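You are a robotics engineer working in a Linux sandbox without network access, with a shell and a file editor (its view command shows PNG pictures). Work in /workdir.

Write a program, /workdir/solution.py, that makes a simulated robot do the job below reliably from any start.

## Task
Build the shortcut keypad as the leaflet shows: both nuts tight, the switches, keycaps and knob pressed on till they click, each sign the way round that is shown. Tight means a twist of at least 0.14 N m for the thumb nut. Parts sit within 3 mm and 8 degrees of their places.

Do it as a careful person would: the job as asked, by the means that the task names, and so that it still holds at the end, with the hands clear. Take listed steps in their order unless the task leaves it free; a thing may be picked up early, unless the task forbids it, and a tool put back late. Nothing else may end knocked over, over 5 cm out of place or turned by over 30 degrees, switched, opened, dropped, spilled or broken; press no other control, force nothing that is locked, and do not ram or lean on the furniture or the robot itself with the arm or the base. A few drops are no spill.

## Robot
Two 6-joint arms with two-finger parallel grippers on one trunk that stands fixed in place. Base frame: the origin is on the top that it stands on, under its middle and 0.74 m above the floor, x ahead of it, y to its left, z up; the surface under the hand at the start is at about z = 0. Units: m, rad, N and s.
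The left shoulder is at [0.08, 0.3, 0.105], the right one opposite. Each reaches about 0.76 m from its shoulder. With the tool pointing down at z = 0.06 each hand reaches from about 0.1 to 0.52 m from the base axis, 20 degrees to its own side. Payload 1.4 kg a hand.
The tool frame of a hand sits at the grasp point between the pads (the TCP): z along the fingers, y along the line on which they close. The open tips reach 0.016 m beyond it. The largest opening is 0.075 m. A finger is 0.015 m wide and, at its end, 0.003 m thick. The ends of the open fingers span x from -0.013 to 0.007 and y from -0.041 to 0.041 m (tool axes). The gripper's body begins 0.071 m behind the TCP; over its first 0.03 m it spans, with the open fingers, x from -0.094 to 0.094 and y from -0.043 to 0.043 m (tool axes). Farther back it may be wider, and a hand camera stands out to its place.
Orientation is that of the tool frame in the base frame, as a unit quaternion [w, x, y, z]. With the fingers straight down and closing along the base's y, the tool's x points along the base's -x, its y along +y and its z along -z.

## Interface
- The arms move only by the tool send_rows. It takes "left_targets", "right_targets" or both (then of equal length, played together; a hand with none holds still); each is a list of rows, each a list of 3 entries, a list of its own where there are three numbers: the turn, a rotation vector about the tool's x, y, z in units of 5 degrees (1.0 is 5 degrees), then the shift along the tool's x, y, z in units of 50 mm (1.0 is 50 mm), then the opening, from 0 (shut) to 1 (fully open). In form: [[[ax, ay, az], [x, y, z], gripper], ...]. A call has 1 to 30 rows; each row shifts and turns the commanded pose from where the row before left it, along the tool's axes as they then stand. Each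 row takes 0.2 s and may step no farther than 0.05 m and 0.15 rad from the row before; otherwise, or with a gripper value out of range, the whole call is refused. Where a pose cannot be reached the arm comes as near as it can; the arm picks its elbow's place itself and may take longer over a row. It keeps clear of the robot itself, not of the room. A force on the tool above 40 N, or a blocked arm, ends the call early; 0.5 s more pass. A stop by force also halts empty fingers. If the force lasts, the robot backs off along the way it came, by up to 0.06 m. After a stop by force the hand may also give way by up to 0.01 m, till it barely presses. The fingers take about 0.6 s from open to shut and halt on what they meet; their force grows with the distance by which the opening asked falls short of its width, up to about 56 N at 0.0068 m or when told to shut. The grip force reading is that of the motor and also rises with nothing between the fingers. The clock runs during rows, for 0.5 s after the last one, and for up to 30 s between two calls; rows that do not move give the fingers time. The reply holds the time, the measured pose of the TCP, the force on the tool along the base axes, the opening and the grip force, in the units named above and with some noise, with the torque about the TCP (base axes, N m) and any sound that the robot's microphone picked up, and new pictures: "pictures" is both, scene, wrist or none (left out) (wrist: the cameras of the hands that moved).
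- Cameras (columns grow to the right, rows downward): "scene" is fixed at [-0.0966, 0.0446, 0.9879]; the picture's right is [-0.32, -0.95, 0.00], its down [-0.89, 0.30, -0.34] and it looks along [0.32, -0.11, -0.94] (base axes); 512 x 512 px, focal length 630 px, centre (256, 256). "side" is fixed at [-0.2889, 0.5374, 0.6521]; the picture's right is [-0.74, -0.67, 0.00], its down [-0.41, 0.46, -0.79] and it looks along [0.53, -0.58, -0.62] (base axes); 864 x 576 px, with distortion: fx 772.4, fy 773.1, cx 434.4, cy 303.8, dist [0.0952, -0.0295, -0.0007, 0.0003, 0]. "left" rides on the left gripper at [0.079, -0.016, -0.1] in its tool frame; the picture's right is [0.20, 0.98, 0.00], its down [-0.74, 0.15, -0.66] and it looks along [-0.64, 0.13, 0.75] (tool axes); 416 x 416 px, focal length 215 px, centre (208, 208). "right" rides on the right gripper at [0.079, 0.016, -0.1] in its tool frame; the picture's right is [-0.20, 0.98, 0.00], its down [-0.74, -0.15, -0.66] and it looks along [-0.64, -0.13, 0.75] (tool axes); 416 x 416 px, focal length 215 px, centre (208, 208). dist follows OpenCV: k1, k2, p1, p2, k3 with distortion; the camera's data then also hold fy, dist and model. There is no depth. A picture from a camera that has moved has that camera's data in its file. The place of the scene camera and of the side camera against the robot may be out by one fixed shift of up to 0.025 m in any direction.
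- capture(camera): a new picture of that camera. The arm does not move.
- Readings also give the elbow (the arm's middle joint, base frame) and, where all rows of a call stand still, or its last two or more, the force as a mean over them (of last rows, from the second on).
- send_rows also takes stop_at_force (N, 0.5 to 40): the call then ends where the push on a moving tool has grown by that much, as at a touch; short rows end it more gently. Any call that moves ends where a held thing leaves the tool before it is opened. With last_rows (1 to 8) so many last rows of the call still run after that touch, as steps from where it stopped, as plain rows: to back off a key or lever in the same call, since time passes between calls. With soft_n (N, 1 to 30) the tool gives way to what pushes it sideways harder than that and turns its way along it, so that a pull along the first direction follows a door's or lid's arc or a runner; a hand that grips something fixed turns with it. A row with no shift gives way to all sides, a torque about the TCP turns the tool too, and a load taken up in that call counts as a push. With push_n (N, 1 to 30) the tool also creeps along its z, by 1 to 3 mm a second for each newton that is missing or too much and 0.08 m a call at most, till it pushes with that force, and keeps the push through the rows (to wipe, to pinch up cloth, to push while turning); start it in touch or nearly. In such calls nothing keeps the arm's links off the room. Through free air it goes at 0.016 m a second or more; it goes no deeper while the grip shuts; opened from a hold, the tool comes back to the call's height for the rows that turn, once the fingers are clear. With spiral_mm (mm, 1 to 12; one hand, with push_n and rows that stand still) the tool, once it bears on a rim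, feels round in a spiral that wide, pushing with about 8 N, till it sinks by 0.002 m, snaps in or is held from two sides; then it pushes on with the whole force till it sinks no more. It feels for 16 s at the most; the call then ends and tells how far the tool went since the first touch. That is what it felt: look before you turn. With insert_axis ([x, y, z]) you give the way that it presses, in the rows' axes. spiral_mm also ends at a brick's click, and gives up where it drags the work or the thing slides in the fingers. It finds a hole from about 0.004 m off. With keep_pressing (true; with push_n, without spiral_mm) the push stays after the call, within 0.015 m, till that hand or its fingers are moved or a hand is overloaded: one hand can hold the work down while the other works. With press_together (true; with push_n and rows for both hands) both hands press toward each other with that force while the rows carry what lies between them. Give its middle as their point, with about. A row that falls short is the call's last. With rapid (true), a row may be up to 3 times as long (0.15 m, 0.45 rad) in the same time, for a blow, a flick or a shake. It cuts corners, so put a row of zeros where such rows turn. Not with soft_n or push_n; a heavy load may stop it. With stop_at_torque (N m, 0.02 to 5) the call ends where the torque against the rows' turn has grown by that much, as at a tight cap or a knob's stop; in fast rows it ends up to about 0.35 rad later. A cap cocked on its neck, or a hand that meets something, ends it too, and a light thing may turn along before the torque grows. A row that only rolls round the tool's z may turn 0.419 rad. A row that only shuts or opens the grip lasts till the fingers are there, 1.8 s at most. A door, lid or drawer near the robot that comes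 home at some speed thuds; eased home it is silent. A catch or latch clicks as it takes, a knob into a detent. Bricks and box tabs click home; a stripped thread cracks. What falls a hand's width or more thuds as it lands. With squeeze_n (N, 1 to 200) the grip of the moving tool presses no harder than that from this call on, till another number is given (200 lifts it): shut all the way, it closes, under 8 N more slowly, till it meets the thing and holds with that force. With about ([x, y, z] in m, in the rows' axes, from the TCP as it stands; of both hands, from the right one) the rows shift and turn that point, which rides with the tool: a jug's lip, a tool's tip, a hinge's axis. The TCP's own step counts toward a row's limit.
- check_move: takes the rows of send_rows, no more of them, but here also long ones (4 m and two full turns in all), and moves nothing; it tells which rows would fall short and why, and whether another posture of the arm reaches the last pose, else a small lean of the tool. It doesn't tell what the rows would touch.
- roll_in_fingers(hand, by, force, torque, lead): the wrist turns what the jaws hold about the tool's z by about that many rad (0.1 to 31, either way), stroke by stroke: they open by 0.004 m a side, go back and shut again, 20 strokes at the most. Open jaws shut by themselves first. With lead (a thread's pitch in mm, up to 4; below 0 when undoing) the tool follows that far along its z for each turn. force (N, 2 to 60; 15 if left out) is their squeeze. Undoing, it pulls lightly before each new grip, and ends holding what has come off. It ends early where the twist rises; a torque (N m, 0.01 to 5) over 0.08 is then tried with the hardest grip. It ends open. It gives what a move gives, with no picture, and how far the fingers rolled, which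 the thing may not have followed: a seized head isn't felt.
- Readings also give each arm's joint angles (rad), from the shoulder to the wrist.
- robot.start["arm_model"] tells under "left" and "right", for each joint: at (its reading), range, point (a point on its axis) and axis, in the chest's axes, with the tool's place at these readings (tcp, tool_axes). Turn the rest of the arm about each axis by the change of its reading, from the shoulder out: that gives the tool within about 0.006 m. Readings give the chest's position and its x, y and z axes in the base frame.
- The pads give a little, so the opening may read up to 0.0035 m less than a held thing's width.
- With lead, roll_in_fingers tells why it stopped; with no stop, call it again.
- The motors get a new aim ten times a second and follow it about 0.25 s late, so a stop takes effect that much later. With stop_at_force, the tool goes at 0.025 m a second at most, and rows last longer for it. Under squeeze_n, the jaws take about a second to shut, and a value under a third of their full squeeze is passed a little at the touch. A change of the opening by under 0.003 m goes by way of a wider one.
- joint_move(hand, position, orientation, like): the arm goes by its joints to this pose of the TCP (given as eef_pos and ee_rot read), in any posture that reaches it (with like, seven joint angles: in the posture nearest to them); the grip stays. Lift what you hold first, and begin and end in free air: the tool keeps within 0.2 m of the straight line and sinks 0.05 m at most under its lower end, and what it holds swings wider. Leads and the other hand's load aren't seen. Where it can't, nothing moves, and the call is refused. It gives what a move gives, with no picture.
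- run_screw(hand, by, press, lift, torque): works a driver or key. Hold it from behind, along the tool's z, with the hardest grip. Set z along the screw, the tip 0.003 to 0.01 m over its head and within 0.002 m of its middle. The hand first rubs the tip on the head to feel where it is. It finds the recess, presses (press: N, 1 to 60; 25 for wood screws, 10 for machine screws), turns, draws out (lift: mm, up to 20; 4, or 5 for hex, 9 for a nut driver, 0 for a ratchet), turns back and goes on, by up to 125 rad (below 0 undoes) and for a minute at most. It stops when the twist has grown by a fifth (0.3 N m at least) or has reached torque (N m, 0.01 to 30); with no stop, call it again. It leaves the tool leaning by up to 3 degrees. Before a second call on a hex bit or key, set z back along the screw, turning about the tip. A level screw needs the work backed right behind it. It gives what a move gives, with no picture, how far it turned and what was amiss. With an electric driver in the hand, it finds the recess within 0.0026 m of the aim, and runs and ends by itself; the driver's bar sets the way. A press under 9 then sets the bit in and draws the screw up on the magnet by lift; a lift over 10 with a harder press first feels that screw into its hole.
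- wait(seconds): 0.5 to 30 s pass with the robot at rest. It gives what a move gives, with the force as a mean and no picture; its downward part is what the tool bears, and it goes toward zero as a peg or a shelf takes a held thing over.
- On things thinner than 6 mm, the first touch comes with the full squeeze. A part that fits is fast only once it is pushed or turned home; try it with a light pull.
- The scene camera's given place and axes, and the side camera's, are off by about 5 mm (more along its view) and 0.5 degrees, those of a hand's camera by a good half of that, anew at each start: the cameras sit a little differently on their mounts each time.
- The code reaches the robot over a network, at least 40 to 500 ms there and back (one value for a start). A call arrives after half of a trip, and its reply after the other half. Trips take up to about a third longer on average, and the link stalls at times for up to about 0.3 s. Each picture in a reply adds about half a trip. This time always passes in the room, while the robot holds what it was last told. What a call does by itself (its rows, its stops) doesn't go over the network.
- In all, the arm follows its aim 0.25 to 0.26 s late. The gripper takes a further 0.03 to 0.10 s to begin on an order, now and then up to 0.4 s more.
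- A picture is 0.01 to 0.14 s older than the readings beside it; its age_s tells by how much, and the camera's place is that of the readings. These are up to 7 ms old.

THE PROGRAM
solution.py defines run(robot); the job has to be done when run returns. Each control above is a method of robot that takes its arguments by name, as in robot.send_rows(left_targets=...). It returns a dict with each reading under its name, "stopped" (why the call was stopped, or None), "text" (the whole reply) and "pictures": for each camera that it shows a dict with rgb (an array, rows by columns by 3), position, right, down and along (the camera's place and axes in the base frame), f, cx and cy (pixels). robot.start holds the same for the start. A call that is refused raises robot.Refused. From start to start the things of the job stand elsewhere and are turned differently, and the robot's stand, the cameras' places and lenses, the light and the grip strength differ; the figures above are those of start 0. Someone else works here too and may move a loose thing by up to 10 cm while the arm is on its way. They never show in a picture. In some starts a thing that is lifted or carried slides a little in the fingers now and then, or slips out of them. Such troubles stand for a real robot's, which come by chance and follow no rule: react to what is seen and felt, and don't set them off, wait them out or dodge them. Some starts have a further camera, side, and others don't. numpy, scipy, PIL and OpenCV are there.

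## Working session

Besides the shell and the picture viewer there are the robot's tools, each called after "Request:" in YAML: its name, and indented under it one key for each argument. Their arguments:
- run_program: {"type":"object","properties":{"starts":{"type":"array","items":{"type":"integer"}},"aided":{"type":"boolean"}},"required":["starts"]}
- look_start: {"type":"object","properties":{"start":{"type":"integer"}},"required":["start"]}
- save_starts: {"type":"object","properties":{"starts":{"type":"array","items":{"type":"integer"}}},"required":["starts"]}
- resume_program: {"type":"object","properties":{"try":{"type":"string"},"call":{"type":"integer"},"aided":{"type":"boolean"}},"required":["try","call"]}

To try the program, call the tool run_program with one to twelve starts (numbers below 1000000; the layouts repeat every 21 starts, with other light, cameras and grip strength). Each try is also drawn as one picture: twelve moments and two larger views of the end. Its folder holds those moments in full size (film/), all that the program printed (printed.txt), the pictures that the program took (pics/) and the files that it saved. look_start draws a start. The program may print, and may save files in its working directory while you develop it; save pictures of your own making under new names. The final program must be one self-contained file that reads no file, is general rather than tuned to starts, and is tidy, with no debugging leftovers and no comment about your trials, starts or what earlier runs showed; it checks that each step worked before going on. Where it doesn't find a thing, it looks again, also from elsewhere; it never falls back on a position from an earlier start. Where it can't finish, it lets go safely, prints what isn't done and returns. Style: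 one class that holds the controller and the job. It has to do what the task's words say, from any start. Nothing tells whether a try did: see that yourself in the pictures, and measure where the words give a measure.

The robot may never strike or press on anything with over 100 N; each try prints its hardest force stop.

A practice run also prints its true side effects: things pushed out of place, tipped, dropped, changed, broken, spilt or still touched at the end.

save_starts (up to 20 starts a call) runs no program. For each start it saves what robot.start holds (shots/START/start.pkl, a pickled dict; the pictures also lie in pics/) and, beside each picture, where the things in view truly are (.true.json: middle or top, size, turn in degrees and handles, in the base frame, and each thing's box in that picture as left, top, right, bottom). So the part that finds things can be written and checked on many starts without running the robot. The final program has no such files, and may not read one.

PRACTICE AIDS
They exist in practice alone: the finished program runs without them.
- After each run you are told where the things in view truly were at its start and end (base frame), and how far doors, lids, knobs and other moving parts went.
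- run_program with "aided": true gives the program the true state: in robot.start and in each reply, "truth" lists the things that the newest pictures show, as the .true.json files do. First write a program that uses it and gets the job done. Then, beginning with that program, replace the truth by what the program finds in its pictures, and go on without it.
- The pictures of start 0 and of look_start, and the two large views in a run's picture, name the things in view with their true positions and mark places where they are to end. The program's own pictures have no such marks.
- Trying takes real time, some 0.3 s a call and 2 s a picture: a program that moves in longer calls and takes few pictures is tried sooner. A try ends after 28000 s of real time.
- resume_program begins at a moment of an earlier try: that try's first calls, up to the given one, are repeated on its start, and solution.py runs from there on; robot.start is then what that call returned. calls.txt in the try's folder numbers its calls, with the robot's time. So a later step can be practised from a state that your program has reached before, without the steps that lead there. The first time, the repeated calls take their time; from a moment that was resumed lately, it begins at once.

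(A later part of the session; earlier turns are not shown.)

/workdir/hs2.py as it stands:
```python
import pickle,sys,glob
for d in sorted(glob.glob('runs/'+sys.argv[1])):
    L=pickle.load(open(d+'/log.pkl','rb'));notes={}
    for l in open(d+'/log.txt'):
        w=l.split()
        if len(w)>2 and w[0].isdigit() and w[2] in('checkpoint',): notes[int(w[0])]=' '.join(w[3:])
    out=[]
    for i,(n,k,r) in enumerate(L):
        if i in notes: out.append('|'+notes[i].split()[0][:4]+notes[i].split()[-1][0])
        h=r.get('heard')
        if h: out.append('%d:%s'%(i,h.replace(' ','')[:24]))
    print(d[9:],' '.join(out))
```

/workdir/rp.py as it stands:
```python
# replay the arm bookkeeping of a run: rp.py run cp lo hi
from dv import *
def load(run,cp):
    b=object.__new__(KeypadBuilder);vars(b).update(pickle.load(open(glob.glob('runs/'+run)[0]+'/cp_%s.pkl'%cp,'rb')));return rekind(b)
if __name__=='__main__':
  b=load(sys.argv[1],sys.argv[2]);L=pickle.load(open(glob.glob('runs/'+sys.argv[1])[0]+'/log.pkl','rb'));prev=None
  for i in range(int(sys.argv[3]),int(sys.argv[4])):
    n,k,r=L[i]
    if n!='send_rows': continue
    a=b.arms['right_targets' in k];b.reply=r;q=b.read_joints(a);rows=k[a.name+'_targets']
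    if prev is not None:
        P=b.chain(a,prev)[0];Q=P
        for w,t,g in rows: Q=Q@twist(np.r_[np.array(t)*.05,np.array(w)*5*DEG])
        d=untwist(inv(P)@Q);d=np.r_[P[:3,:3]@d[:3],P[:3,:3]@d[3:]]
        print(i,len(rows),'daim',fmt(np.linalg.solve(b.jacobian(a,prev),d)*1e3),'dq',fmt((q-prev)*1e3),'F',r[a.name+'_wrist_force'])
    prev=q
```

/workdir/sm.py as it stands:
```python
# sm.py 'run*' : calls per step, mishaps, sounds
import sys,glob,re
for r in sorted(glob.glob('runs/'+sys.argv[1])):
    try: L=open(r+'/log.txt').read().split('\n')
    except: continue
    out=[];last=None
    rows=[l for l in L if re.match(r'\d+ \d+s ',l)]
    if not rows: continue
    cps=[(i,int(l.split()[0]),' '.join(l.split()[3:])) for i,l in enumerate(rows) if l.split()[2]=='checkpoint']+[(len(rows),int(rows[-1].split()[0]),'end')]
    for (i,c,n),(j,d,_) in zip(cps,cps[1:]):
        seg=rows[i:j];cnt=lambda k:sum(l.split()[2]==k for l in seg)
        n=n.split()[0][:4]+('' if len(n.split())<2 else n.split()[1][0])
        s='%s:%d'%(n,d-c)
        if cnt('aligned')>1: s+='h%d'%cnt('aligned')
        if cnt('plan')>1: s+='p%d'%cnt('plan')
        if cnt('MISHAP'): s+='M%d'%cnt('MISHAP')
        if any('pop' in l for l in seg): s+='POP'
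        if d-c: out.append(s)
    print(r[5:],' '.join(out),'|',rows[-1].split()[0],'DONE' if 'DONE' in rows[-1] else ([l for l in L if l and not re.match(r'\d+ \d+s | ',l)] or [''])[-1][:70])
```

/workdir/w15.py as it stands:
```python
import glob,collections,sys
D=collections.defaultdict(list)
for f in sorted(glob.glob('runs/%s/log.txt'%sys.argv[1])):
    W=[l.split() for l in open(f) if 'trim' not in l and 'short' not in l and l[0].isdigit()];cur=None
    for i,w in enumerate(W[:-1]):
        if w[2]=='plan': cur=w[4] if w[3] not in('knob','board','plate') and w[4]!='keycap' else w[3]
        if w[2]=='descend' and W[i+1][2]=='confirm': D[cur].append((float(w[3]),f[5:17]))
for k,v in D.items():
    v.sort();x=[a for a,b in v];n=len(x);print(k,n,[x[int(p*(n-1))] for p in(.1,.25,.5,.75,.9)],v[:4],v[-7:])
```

```bash
cd /workdir; cat src/40_find.py
```

```text
    # ------------------------------------------------------------------ finding the parts

    def chart(self, views, middle, half, pixel, floor=0.0):
        """A map of what lies on a floor round a point, with the direction of its edges as a doubled angle."""
        size = tuple(int(2 * extent / pixel) for extent in np.broadcast_to(half, 2))
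        total, edges, weight = 0.0, 0.0, 1e-12
        for view in views:
            image, worth = self.flatten(view, level(*middle, floor + 9 * MM), size, pixel)
            worth = cv2.erode(worth.astype(np.float32), np.ones((3, 3))) ** 4
            down, right = np.gradient(image, axis=(0, 1))
            field = ((down - 1j * right) ** 2).sum(2) / ((down ** 2 + right ** 2).sum(2) + 50)
            total, edges, weight = total + image * worth[..., None], edges + field * worth, weight + worth
        places = np.stack(np.meshgrid(*(pixel * (np.arange(n) - (n - 1) / 2) for n in size)), -1) + middle
        image, edges = (total / weight[..., None]).clip(0, 255).astype(np.uint8), edges / weight
        offsets = np.add.outer(1j * span(15 * MM, pixel), span(15 * MM, pixel))
        ring = np.exp(-0.5 * ((abs(offsets) - 9.5 * MM) / (2.5 * MM)) ** 2 + 2j * np.angle(offsets))
        arcs = [ring * np.exp(6 * np.cos(np.angle(offsets) - angle * DEG)) for angle in range(0, 360, 45)]
        closed = np.sort([-correlate(edges, arc / abs(arc).sum()) for arc in arcs], 0)
        return Record(image=image, plain=cv2.medianBlur(image, 7), edges=edges, seen=weight > 1e-5, places=places,
                      pixel=pixel, floor=floor, spots=cv2.GaussianBlur(closed[:3].mean(0), (0, 0), 1))

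    @staticmethod
    def peaks(response, chart, count):
        """The rows and columns of a map's highest peaks."""
        highest = maximum_filter(response, int(20 * MM / chart.pixel))
        rows, columns = np.nonzero((response == highest) & (response > 0) & chart.seen)
        best = np.argsort(-response[rows, columns])[:count]
        return rows[best], columns[best]

    def spot_small(self, thing, chart):
        """Rough poses where the map has the part's colour inside a small outline, and how closed that is."""
        free = ~self.taken(chart.places, thing, chart.floor > 0)
        best = self.peaks(chart.spots * likeness(chart.plain, thing.colours) * free - 0.04, chart, 5)
        return zip(level(*chart.places[best].T, chart.floor), np.minimum(chart.spots[best] / 0.3, 1) ** 0.5)

    def spot_long(self, thing, chart):
        """Rough poses where the map has the part's colour and edges that run like its outline."""
        kind, alike = thing.kind, likeness(chart.image, thing.colours) * chart.seen
        x, y = np.meshgrid(*[span(0.135, chart.pixel)] * 2)
        yaws, responses = np.arange(0, 360 if kind is BASE else 180, 3) * DEG, []
        for yaw in yaws:
            own = np.stack([x, y], -1) @ turn([0, 0, yaw])[:2, :2]
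            past = abs(own - kind.middle[:2]) - kind.half[:2]
            outline = np.exp(-0.5 * (past.max(2) / (3 * MM)) ** 2 + 2j * yaw) * np.where(past.argmax(2), 1, -2)
            outside = (abs(own - kind.patch.middle[:2]) - kind.patch.half[:2]).max(2)
            body = (outside < 0) - 0.5 * ((outside > 0) & (outside < kind.patch.half[1] / 2))
            responses.append(correlate(chart.edges, outline / abs(outline).sum()).clip(0)
                             * correlate(alike, body / body.sum()).clip(0))
        best = self.peaks(np.max(responses, 0), chart, 3)
        height = chart.floor + 5 * MM * (kind is not BASE)
        return level(*chart.places[best].T, height, yaws[np.argmax(responses, 0)[best]])

    @staticmethod
    def under(places, thing):
        own = (places - thing.pose[:2, 3]) @ thing.pose[:2, :2]
        return (abs(own - thing.kind.middle[:2]) < thing.kind.half[:2] + 4 * MM).all(-1)

    def taken(self, places, sought, on_keypad=False):
        """Which places, on the table or on the keypad, belong to other parts or to the leaflet."""
        taken = ~self.under(places, self.base) if on_keypad else (places - self.rear[:2, 3]) @ self.rear[:2, 0] > 0
        for thing in self.things:
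            if thing is not sought and thing.pose is not None and not (on_keypad and thing.kind.long):
                taken = taken | self.under(places, thing)
        return taken

    def best_views(self, views, point, count):
        worths = np.array([self.flatten(view, level(*point), (5, 5), 4 * MM)[1].min() for view in views])
        return [views[i] for i in np.argsort(-worths)[:count] if worths[i] > 0.3 * worths.max()]

    def examine_small(self, thing, views, rough, closed=1.0):
        """Fits a small part near a rough pose, also lying otherwise than thought if it may have tumbled.  The
        fit tells how sure it is, from 0 to 1."""
        views, fits = self.best_views(views, rough[:3, 3], 3), [Record(sure=0.0)]
        for form in thing.forms[:None if thing.upset else 1] if views else []:
            x, y, yaw = grid(span(6, 1.5), span(6, 1.5), np.arange(0, 360 / (form.kind.turns or 360), 15))
            poses = level(rough[0, 3] + x * MM, rough[1, 3] + y * MM, rough[2, 3], yaw * DEG)
            found = [self.search([view], form.shape, poses, [2, 2, 0.5, 0.1, 0.1, 8]) for view in views]
            prior = closed * (1 if form.kind is thing.kind else 0.86)
            sures = [prior * score * self.coloured(thing, form.kind, [view], pose)
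                     for view, (pose, score) in zip(views, found)]
            fits.append(Record(**vars(form), sure=np.mean(sorted(sures)[-2:]), pose=found[np.argmax(sures)][0]))
        return max(fits, key=lambda fit: fit.sure)

    def examine_long(self, thing, views, rough):
        """The same for a long part, which may lie raised or aslant."""
        views = [view for view in views if self.visible(view, thing.shape, rough)[1].sum() > 40]
        views = sorted(views, key=lambda view: norm(view.camera[:3, 3] - rough[:3, 3]))[:4]
        if not views:
            return Record(sure=0.0)
        flat = thing.kind is BASE
        x, y, z, yaw = grid(span(8, 2), span(8 if flat else 4, 2), [0] if flat else [-5, 0, 5], span(2, 2))
        spread = [3, 3, 1, 0.3, 0.3, 2] if flat else [3, 3, 4, 10, 3, 2]
        pose, score = self.search(views, thing.shape, rough @ level(x * MM, y * MM, z * MM, yaw * DEG), spread, 1.3)
        for pitch in (-24, 24) if not flat else ():
            other = self.search(views, thing.shape, pose @ level((pitch + span(2, 1)) * MM), spread)
            if other[1] > 1.05 * score:
                pose, score = other
                break
        return Record(sure=score * self.coloured(thing, thing.kind, views, pose), pose=pose)

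    def coloured(self, thing, kind, views, pose):
        """How well the pictures show a part's colour where the part would be."""
        length, width = (kind.patch.half[:2] * 1.6 / MM).astype(int)
        plane = pose @ level(*kind.patch.middle[:2], min(kind.top, 9 * MM))
        patches = [self.flatten(view, plane, (length, width), MM) for view in views]
        colours = np.vstack([image[worth > 0] for image, worth in patches])
        return np.percentile(likeness(colours, thing.colours), 70) if len(colours) > 20 else 0.0

    def find(self, thing, views, chart):
        """All that may be the part on a map.  What a hand has gone to in vain before counts for less."""
        if thing.kind.long:
            fits = [self.examine_long(thing, views, rough @ level(yaw=yaw))
                    for rough in self.spot_long(thing, chart) for yaw in (0, np.pi)[:1 + (thing.kind is BOARD)]]
        else:
            fits = [self.examine_small(thing, views, *spot) for spot in self.spot_small(thing, chart)]
        for fit, tool in itertools.product(fits, thing.tried):
            if fit.sure and norm((fit.pose - tool)[:2, 3]) < 15 * MM:
                fit.sure *= 0.88
        return [fit for fit in fits if fit.sure > (0.33 if thing.kind.long else 0.2)]

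    def find_on_keypad(self, thing, views, pixel):
        """All that may be a dropped part on the keypad, where edges and colours easily mislead."""
        charts = [self.chart(views, self.base.pose[:2, 3], 0.16, pixel, floor * MM) for floor in (12, 25)]
        fits = [fit for chart in charts for fit in self.find(thing, views, chart)]
        for fit in fits:
            fit.sure *= 0.8
        return [fit for fit in fits if fit.sure > 0.24 and all(
            norm((fit.pose - other.pose)[:2, 3]) > 13 * MM for other in self.things[3:] if other.slot is not None)]

    @staticmethod
    def adopt(thing, fits):
        """Takes the surest of the fits for a part; gives whether there is one."""
        if fits:
            vars(thing).update(vars(max(fits, key=lambda fit: fit.sure)))
        return bool(fits)

    def assign(self, things, options):
        """Gives each part one of its fits, so that no two share a place and all together are surest."""
        places = np.array([fit.pose[:2, 3] for fits in options for fit in fits]).reshape(-1, 2)
        places = [place for i, place in enumerate(places) if (norm(places[:i] - place, axis=1) > 14 * MM).all()]
        table = [[[fit for fit in fits if norm(fit.pose[:2, 3] - place) < 14 * MM] for place in places]
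                 for fits in options]
        merits = [[max([fit.sure - 0.2 for fit in fits], default=0) for fits in row] for row in table]
        for row, column in zip(*linear_sum_assignment(merits, maximize=True)):
            self.adopt(things[row], table[row][column])

    def find_parts(self):
        """Finds what it can in the survey, and what else stands on the table."""
        wide = self.chart(self.views, *self.table, 3 * MM)
        self.find_robot()
        for thing in (self.plate, self.board, self.base):
            if not self.adopt(thing, self.find(thing, self.views, wide)) and not self.locate(thing):
                raise Stuck('the %s is nowhere to be seen' % thing.name)
            if thing is self.plate:
                self.find_neighbours(wide)
        near = self.chart(self.views, *self.table, 1.5 * MM)
        self.assign(self.things[3:], [self.find(thing, self.views, near) for thing in self.things[3:]])
        grey = cv2.cvtColor(wide.image, cv2.COLOR_RGB2GRAY)
        known = maximum_filter(self.taken(wide.places, None), 3)
        self.clutter = cKDTree(wide.places[(grey < 0.72 * cv2.medianBlur(grey, 15)) & wide.seen & ~known])

    def find_robot(self):
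        """Notes where the robot's mast and feet stand: as poses, half sizes and radii of rounded boxes."""
        views = [view for view in self.views if self.visible(view, MAST, np.eye(4))[1].sum() > 25]
        rough = level(*grid(span(21, 3), span(21, 3)) * MM)
        mast = self.search(views, MAST, rough, [3, 3, 1, 0.1, 0.1, 0.1], 1.3)[0]
        for height, radius in (0.05, 0.051), (0.1, 0.036), (0.4, 0.025):
            self.fixtures.append((mast, [0, 0, height], radius))
        for arm in self.arms:
            foot = twist(arm.errors[2]) @ level(*arm.points[0, :2])
            self.fixtures += [(foot, [0.033, 0.1, 0.003], 0), (foot, [0, 0, 0.14], 0.04)]

    def find_neighbours(self, chart):
        """Notes the leaflet, which leans behind the plate, and the next kit, where this one's table ends."""
        white, (x, y) = chart.image.min(2).astype(np.float32), self.plate.pose[:2, 3]
        feet = level(*grid(x + np.arange(30, 130, 2) * MM, y, 0, span(14, 1) * DEG))
        lines = [carry(feet, grid(side * MM, span(0.18, 0.005), 0).T)[..., :2] for side in (5, -5)]
        beyond, before = (cv2.remap(white, np.float32((line - chart.places[0, 0]) / chart.pixel), None,
                                    cv2.INTER_LINEAR) for line in lines)
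        self.rear = feet[np.median(beyond - before, 1).argmax()]
        self.table = (0.26, y + 0.06), (0.32, 0.45)
        self.fixtures += [(self.rear @ twist([0, 0, 0, 0, 0.5, 0]) @ level(0.05, 0, 0.15), [0.05, 0.27, 0.17], 0),
                          (level(0.36, y - 0.75), [0.16, 0.36, 0.06], 0), (level(0.36, y - 0.9), [0.16, 0.36, 0.11], 0)]

    def locate(self, thing):
        """Looks for a part again: round where it was, then all over the table, then from other places.  One
        that has been dropped may also lie on the keypad."""
        rounds = [(self.views, self.table, aside) for aside in (0.12, -0.2)]
        if thing.pose is not None:
            middle = thing.pose[:2, 3]
            offs = [norm(view.camera[:2, 3] + 0.06 * view.camera[:2, 2] - middle) for view in self.views]
            rounds.insert(0, ([self.views[i] for i in np.argsort(offs)[:5]], (middle, 0.14 + thing.kind.half[0]), 0))
        pixel = (3 if thing.kind.long else 1.5) * MM
        if thing.upset:
            vars(thing).update(vars(thing.forms[0]))
        for earlier, area, aside in rounds:
            views = [self.travel(view.arm, view.joints - [aside, 0, 0, 0, 0, aside], look=True)
                     for view in self.views if view in earlier]
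            fits = self.find(thing, views, self.chart(views, *area, pixel))
            if thing.upset and all(fit.sure < 0.3 for fit in fits):
                fits += self.find_on_keypad(thing, views, pixel)
            if self.adopt(thing, fits):
                self.note('located', thing.name, thing.sure, thing.pose[:3, 3] / MM, [form.kind for form in thing.forms].index(thing.kind))
                return True
        thing.pose = None
        return False

    def confirm(self, thing, view):
        """Finds a part in a close picture, near where it was; of its equal poses, keeps the nearest."""
        examine = self.examine_long if thing.kind.long else self.examine_small
        fit, before = examine(thing, [view], thing.pose), heading(thing.pose)
        self.note('confirm', thing.name, fit.sure, (getattr(fit, 'pose', thing.pose) - thing.pose)[:3, 3] / MM, [form.kind for form in thing.forms].index(getattr(fit, 'kind', thing.kind)), view, getattr(fit, 'shape', thing.shape), getattr(fit, 'pose', thing.pose))
        if fit.sure < (0.26 if thing.kind.long else 0.18):
            return False
        self.adopt(thing, [fit])
        step = 2 * np.pi / (thing.kind.turns or 1000)
        thing.pose = fit.pose @ level(yaw=step * round(wrap(before - heading(fit.pose)) / step))
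        return True
```

```bash
cd /workdir; ls -lt *.py | head -12; grep -l "lead" w*.py x*.py; for f in $(grep -l "lead" w*.py x*.py | head -2); do echo "--- $f"; cat $f; done | head -70
```

```text
-rw-r--r-- 1 agent agent    723 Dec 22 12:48 w16.py
-rw-r--r-- 1 agent agent    580 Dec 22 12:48 w15.py
-rw-r--r-- 1 agent agent   1418 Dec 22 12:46 w14.py
-rw-r--r-- 1 agent agent   1310 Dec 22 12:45 w13.py
-rw-r--r-- 1 agent agent   1028 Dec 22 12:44 w12.py
-rw-r--r-- 1 agent agent   1335 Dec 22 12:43 solution.py
-rw-r--r-- 1 agent agent   1855 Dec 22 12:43 exp059.py
-rw-r--r-- 1 agent agent    700 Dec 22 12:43 w11.py
-rw-r--r-- 1 agent agent   1429 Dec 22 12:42 w10.py
-rw-r--r-- 1 agent agent    942 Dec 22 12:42 w9.py
-rw-r--r-- 1 agent agent    836 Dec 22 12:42 w8.py
-rw-r--r-- 1 agent agent   1341 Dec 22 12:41 w7.py
```

```bash
cd /workdir; python sm.py '059*' | cut -c1-260
```

```text
059_start130 boar:33 plat:33 firsn:118 secon:162p3M1 yells:126POP blues:40 reds:37 grees:31 brows:36 tealk:66p2 orank:41 purpk:35 pinkk:189 | 977 
059_start132 boar:38 plat:33 firsn:154p2 secon:106 yells:56p2 blues:38 reds:34 grees:49 brows:37 tealk:71p3 orank:76p2 purpk:35 pinkk:71h2p2 creak:622h38p7M4POP | 1450 
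059_start136 boar:30 plat:26 firsn:113 secon:134p2 yells:41 blues:34 reds:41 grees:73p3 brows:37 tealk:30 orank:61p2 purpk:32 pinkk:57p2 creak:426h9p20M1POP | 1165 
059_start137 boar:948h64p14M7 | 978 
059_start139 boar:29 plat:29 firsn:122 secon:463h19p4M3 yells:132POP blues:79p2 reds:33 grees:32 brows:247p12M3 tealk:48h2 orank:67p2M1 purpk:42h2 pinkk:52p2 creak:45p2 | 1450 
059_start140 boar:62h3 plat:31 firsn:133p2 secon:111 yells:153POP blues:39 reds:31 grees:145POP brows:39 tealk:68p3 orank:37 purpk:570h25p12M3POP | 1449 
059_start141 boar:52h3 plat:30 firsn:117 secon:166h3p2 yells:136POP blues:36 reds:44 grees:68p2 brows:48 tealk:75p3 orank:61p2 purpk:29 pinkk:89p3 creak:469h17p10M3POP | 1450 
059_start142 boar:140p4M1 plat:28 firsn:104 secon:141h3 yells:145POP blues:46 reds:36 grees:46 brows:37 tealk:58p2 orank:74p3 purpk:51h2 pinkk:29 creak:392h9p20M1POP | 1357 
059_start143 boar:30 plat:26 firsn:137p2 secon:116 yells:155POP blues:142POP reds:39 grees:166 brows:40 tealk:60p2 orank:38 purpk:32 pinkk:34 creak:404h17p10M2POP | 1449 
059_start144 boar:31 plat:26 firsn:111 secon:177p3 yells:145POP blues:34 reds:41 grees:32 brows:77p2M1 tealk:47h2 orank:45 purpk:36 pinkk:29 creak:510h17p19M2POP | 1371 
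059_start145 boar:47h2 plat:67p2M1 firsn:111 secon:120 yells:46 blues:41 reds:55 grees:46 brows:69p2 tealk:34 orank:79p2 purpk:196M1 | 941 
059_start146 boar:25 plat:30 firsn:119 secon:153p3 yells:118POP blues:42 reds:48 grees:188h2 brows:73p2 tealk:41 orank:40 purpk:36 pinkk:69h2p2 creak:438h19p7M2POP | 1450 
```

```bash
cd /workdir; cat w14.py w13.py | cut -c1-260; tail -5 runs/059_start130/log.txt | cut -c1-200; tail -5 runs/059_start145/log.txt | cut -c1-200
```

```text
from w13 import *
from rp import load
X=np.load('coll0.npy');g=np.random.default_rng(0)
bs=[load(r,'plate') for r in('059_start130','059_start145','059_start140','059_start143')]
yaw,pitch,roll,off=grid(np.arange(0,360,15),[-42,-36,-24,-12,0,12,24,36,42],span(24,12),[0,-5,5])
lean=frame(turn(np.outer(pitch,[0,DEG,0]))@turn(np.outer(roll,[DEG,0,0])),[0,0,0])
spin=level(yaw=yaw*DEG)@level(off*MM)@DOWN@lean@level(-PAD,0,4*MM-TIP)
tips=carry(spin,KeypadBuilder.hand_points(.018)[:8])[...,2].min(1);Gs=level(0,0,.0015-tips)@spin
base=(yaw%90!=45)&(abs(pitch)<40)&(abs(roll)<20)&(off==0)
sets={'base':base,'roll24':(yaw%90!=45)&(abs(pitch)<40)&(off==0),'p42':(yaw%90!=45)&(abs(roll)<20)&(off==0),'off':(yaw%90!=45)&(abs(pitch)<40)&(abs(roll)<20),'all':off<9}
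R=[]
while len(R)<80:
    p=g.uniform([.04,.17],[.16,.3]);d=out(abs(p-[.06,.3])-[.036,.1])
    if not .002<d<.03: continue
    b=bs[len(R)%4];side=g.choice([1,-1]);own=b.arms[int(side<0)];P=twist(own.errors[2])@level(p[0],p[1]*side);T=level(*P[:2,3],0,g.uniform(0,7))@Gs;m=np.full(len(T),-99.)
    for arm in b.arms:
        q,ok=b.solve(arm,T,.05);C=b.chain(arm,q[ok])[0];m[ok]=np.maximum(m[ok],sd(X,C,np.full(ok.sum(),33.),0))
    R.append([d*1e3,*p*1e3]+[m[s].max() for s in sets.values()])
R=np.array(R);print(list(sets))
for lo,hi in((2,9),(9,18),(18,30)):
    k=(R[:,0]>=lo)&(R[:,0]<hi)
    for t in(8,3,0): print(lo,hi,k.sum(),t,(R[k,3:]>t).mean(0)*100)
from dv import *
from scipy.optimize import least_squares
O=pickle.load(open('map.pkl','rb'));B=np.array([o['B'] for o in O]);G=np.array([o['gap'] for o in O])/MM
out=KeypadBuilder.outside
def sd(x,P,G,mode):
    f=x[6:22].reshape(-1,4);s=x[22:].reshape(-1,4)
    f=np.vstack([np.linspace(f[0],f[1],5),np.linspace(f[2],f[3],5)]);f=np.broadcast_to(f,(len(P),)+f.shape)+G[:,None,None]/2*[0,1,0,0]
    sp=np.concatenate([f,f*[1,-1,1,1],np.broadcast_to(s,(len(P),)+s.shape)],1)
    c=np.einsum('nij,nkj->nki',P[:,:3,:3],sp[...,:3])+P[:,None,:3,3]/MM;u=np.stack([abs(c[...,0]-60),abs(abs(c[...,1])-300),c[...,2]],-1)
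    if mode==0: d=np.minimum(out(u-x[:3]),out(u-x[3:6]))
    else: d=np.min([out(u-(x[:3]*(1-t)+x[3:6]*t)) for t in np.linspace(0,1,9)],0)
    return (d-sp[...,3]).min(-1)
x0=np.r_[33,100,5,35,35,65, 3,2,12,10, 5,10,-60,15, -6,2,12,10, -44,10,-60,15, -44,0,-90,60,-44,0,-130,60,79,-16,-100,30,-44,0,-200,55]
if __name__=='__main__':
 for mode in(0,1):
  best=None
  for seed in range(3):
    x=x0+np.random.default_rng(seed).normal(0,2,len(x0))
    r=least_squares(lambda x:np.r_[sd(x,B,G,mode),.1*(x-x0)],x,loss='soft_l1',f_scale=1,max_nfev=50);e=sd(r.x,B,G,mode);print(mode,r.cost,e.std(),np.median(abs(e)),r.x)
    if best is None or r.cost<best.cost: best=r
  np.save('coll%d.npy'%mode,best.x)
814 1233s plan pink keycap True right False 12.4 4.0 27 [280.0 0.0]
816 1247s confirm pink keycap 0.01 [-3.1 -3.4 0.1] 0 #91 | z0-11 t0
826 1266s located pink keycap 0.54 [88.2 -214.8 -0.1] 0 | z0-11 t0
977 1272s STUCK no hand can reach the pink keycap
977 1272s FAILED
768 1134s gap 0.20 [3.0 -0.6 3.2] | z0-11 t0
768 1134s MISHAP the fingers missed the purple keycap ['snap'] | z0-11 t0 [77.0 -199.0]
782 1160s located purple keycap 0.46 [59.2 -201.7 0.0] 0 | z0-11 t0
941 1166s STUCK no hand can reach the purple keycap
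941 1166s FAILED
```

```bash
cd /workdir; for s in 132 136 141 142 144; do echo "== $s"; grep -E "rock \[0.0 0.0 1.0\]|rock \[0, 0, 1\]" runs/059_start$s/log.txt | head -10 | cut -c1-120; done; python w15.py '059*' | tail -12
```

```text
== 132
893 1467s rock [0, 0, 1] 2 [2.0 2.0 -2.0] [-0.8 -0.2 1.1] []
894 1468s rock [0, 0, 1] 4 [0.0 -1.0 -3.0] [-0.4 0.2 2.2] []
895 1470s rock [0, 0, 1] 6 [3.0 2.0 -4.0] [-0.9 0.8 1.3] []
896 1472s rock [0, 0, 1] 9 [3.0 -1.0 -8.0] [0.3 2.0 2.8] []
897 1473s rock [0, 0, 1] 12 [-4.0 -2.0 -12.0] [0.5 2.4 2.0] []
== 136
834 1360s rock [0, 0, 1] 2 [-3.0 -5.0 -3.0] [0.7 -0.2 2.0] []
835 1362s rock [0, 0, 1] 4 [0.0 0.0 -1.0] [0.2 1.5 0.8] []
836 1363s rock [0, 0, 1] 6 [1.0 0.0 -3.0] [-0.3 -0.6 0.2] []
837 1365s rock [0, 0, 1] 9 [3.0 -2.0 -9.0] [0.3 -1.0 1.4] []
838 1366s rock [0, 0, 1] 12 [-1.0 -2.0 -12.0] [-1.2 2.1 1.2] []
== 141
1069 1711s rock [0, 0, 1] 2 [0.0 -3.0 0.0] [-0.2 0.3 1.7] []
1070 1712s rock [0, 0, 1] 4 [0.0 1.0 -3.0] [0.3 0.2 1.0] []
1071 1714s rock [0, 0, 1] 6 [1.0 -3.0 -3.0] [1.2 0.5 0.7] []
1072 1715s rock [0, 0, 1] 9 [2.0 -3.0 -7.0] [0.3 1.4 1.1] []
1073 1717s rock [0, 0, 1] 12 [0.0 -4.0 -14.0] [-0.4 0.2 1.5] []
== 142
1090 1520s rock [0, 0, 1] 2 [-2.0 -2.0 -5.0] [0.0 -0.5 3.3] []
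1091 1521s rock [0, 0, 1] 4 [5.0 2.0 -2.0] [-0.7 0.9 1.0] []
1092 1522s rock [0, 0, 1] 6 [1.0 -6.0 -2.0] [-0.3 0.3 0.6] []
1093 1523s rock [0, 0, 1] 9 [0.0 -3.0 -2.0] [-1.9 2.4 -0.3] []
1094 1524s rock [0, 0, 1] 12 [-1.0 0.0 -3.0] [0.5 -0.9 0.0] []
== 144
957 1548s rock [0, 0, 1] 2 [0.0 4.0 -1.0] [1.8 -1.6 2.8] []
958 1550s rock [0, 0, 1] 4 [3.0 3.0 0.0] [-0.5 1.1 1.0] []
959 1551s rock [0, 0, 1] 6 [1.0 -2.0 -7.0] [0.1 -0.7 -0.3] []
960 1553s rock [0, 0, 1] 9 [2.0 -1.0 -10.0] [0.3 0.5 0.5] []
961 1554s rock [0, 0, 1] 12 [0.0 -2.0 -13.0] [0.6 1.7 0.2] []
nut 28 [-2.3, -1.4, -0.28, 0.48, 4.5] [(-5.7, '059_start132'), (-3.6, '059_start146'), (-2.3, '059_start144'), (-1.5, '059_start145')] [(0.79, '059_start140'), (0.87, '059_start144'), (1.0, '059_start143'), (4.5, '059_start139'), (6.4, '059_start139'), (8.5, '059_start139'), (9.1, '059_start139')]
switch 56 [-1.2, -0.41, 0.02, 0.46, 1.6] [(-4.3, '059_start132'), (-2.8, '059_start142'), (-1.8, '059_start144'), (-1.4, '059_start136')] [(1.6, '059_start132'), (1.6, '059_start146'), (1.7, '059_start139'), (1.7, '059_start144'), (2.0, '059_start143'), (2.4, '059_start143'), (5.3, '059_start139')]
teal 12 [-1.2, -1.1, -0.67, 0.03, 0.07] [(-1.3, '059_start139'), (-1.2, '059_start142'), (-1.1, '059_start144'), (-0.95, '059_start140')] [(-0.67, '059_start143'), (-0.42, '059_start130'), (-0.07, '059_start145'), (0.03, '059_start136'), (0.07, '059_start146'), (0.34, '059_start132'), (1.6, '059_start140')]
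orange 12 [-0.21, -0.17, 0.34, 0.76, 0.87] [(-0.33, '059_start130'), (-0.21, '059_start141'), (-0.17, '059_start145'), (0.06, '059_start146')] [(0.34, '059_start139'), (0.62, '059_start139'), (0.67, '059_start140'), (0.76, '059_start143'), (0.87, '059_start144'), (0.91, '059_start136'), (1.4, '059_start132')]
purple 17 [-0.03, 0.29, 0.85, 7.7, 9.6] [(-0.03, '059_start130'), (-0.03, '059_start145'), (0.22, '059_start136'), (0.26, '059_start146')] [(1.6, '059_start142'), (7.7, '059_start140'), (7.7, '059_start140'), (8.5, '059_start140'), (9.6, '059_start140'), (10.1, '059_start140'), (10.2, '059_start140')]
pink 8 [0.14, 0.33, 0.6, 0.74, 0.79] [(0.14, '059_start146'), (0.33, '059_start144'), (0.44, '059_start136'), (0.6, '059_start139')] [(0.33, '059_start144'), (0.44, '059_start136'), (0.6, '059_start139'), (0.6, '059_start141'), (0.74, '059_start143'), (0.79, '059_start132'), (1.4, '059_start142')]
cream 35 [0.18, 2.4, 7.6, 10.0, 10.6] [(-8.6, '059_start141'), (-1.9, '059_start132'), (-0.13, '059_start146'), (0.18, '059_start141')] [(10.3, '059_start144'), (10.4, '059_start136'), (10.6, '059_start144'), (10.8, '059_start136'), (11.1, '059_start142'), (11.4, '059_start143'), (11.7, '059_start143')]
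```

```bash
cd /workdir; for s in 132 136 140 141 142 143 144 146; do echo "== $s"; grep -E "rock|HARD" runs/059_start$s/log.txt | grep -E "pop|HARD| 12 " | head -8 | cut -c1-120; done; python hs2.py '059_start13[26]' | cut -c1-700
```

```text
== 132
859 1420s rock [0, 1, 0] 1 [-7.0 6.0 1.0] [-0.2 1.4 10.1] ['pop']
897 1473s rock [0, 0, 1] 12 [-4.0 -2.0 -12.0] [0.5 2.4 2.0] []
903 1482s rock [1, 0, 0] 12 [1.0 6.0 0.0] [1.6 1.2 1.2] []
909 1492s rock [0, 1, 0] 12 [-6.0 -2.0 -3.0] [0.6 1.1 2.1] []
== 136
782 1284s rock [0, 1, 0] 2 [-5.0 4.0 3.0] [-1.5 -0.1 11.5] ['pop']
826 1349s rock [1, 0, 0] 12 [0.0 8.0 -1.0] [-1.3 -1.6 2.8] []
832 1358s rock [0, 1, 0] 12 [-6.0 2.0 -3.0] [-0.5 1.6 0.2] []
838 1366s rock [0, 0, 1] 12 [-1.0 -2.0 -12.0] [-1.2 2.1 1.2] []
== 140
971 1326s rock [0, 1, 0] 12 [-5.0 1.0 -1.0] [-0.8 1.2 0.2] []
977 1334s rock [0, 0, 1] 12 [-2.0 -2.0 -18.0] [0.1 2.2 -0.2] []
983 1341s rock [1, 0, 0] 12 [-1.0 1.0 1.0] [0.0 -1.5 2.7] []
== 141
1044 1679s rock [0, 1, 0] 2 [-10.0 2.0 -2.0] [0.4 1.8 12.2] ['pop']
1073 1717s rock [0, 0, 1] 12 [0.0 -4.0 -14.0] [-0.4 0.2 1.5] []
1079 1726s rock [1, 0, 0] 12 [-3.0 7.0 -1.0] [0.8 0.4 2.2] []
1085 1734s rock [0, 1, 0] 12 [-4.0 0.0 -1.0] [0.8 0.7 2.7] []
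== 142
1033 1456s rock [0, 1, 0] 1 [-7.0 -4.0 0.0] [-1.3 1.0 8.0] ['pop']
1082 1509s rock [1, 0, 0] 12 [-1.0 6.0 -5.0] [0.3 -1.7 1.2] []
1088 1517s rock [0, 1, 0] 12 [-5.0 -3.0 2.0] [-0.9 2.3 0.4] []
1094 1524s rock [0, 0, 1] 12 [-1.0 0.0 -3.0] [0.5 -0.9 0.0] []
== 143
1075 1964s rock [0, 1, 0] 1 [-6.0 1.0 0.0] [-0.2 1.2 12.2] ['pop']
1107 2019s rock [0, 1, 0] 12 [-6.0 0.0 -2.0] [-0.9 1.2 0.6] []
1113 2028s rock [0, 0, 1] 12 [-2.0 0.0 -13.0] [-1.2 2.0 0.1] []
1119 2038s rock [1, 0, 0] 12 [4.0 8.0 -1.0] [0.1 -1.2 3.5] []
== 144
920 1497s rock [0, 1, 0] 2 [-5.0 -1.0 -4.0] [-0.9 2.1 8.9] ['pop']
961 1554s rock [0, 0, 1] 12 [0.0 -2.0 -13.0] [0.6 1.7 0.2] []
967 1563s rock [1, 0, 0] 12 [4.0 8.0 0.0] [-0.5 -2.4 3.3] []
973 1572s rock [0, 1, 0] 12 [-1.0 -3.0 1.0] [-1.6 2.4 -0.4] []
== 146
1083 1613s rock [0, 1, 0] -2 [13.0 2.0 7.0] [-0.1 -0.9 9.5] ['pop']
1121 1659s rock [0, 1, 0] 12 [0.0 2.0 3.0] [0.1 1.1 1.4] []
1127 1667s rock [0, 0, 1] 12 [0.0 3.0 -12.0] [0.5 0.7 2.8] []
1133 1676s rock [1, 0, 0] 12 [0.0 3.0 -1.0] [0.8 1.7 1.1] []
start132 |boarb |platp |firsn |secon |yells 413:snap |blues 451:snap |reds 485:snap |grees 535:snap |brows 572:snap |tealk 644:snap |orank 720:snap |purpk 755:snap |pinkk 826:snap |creak 857:snap 859:pop
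start136 |boarb |platp |firsn |secon |yells 371:snap |blues 405:snap |reds 446:snap |grees 519:snap |brows 555:snap |tealk 587:snap |orank 648:snap |purpk 680:snap |pinkk 737:snap |creak 778:snap 782:pop
```

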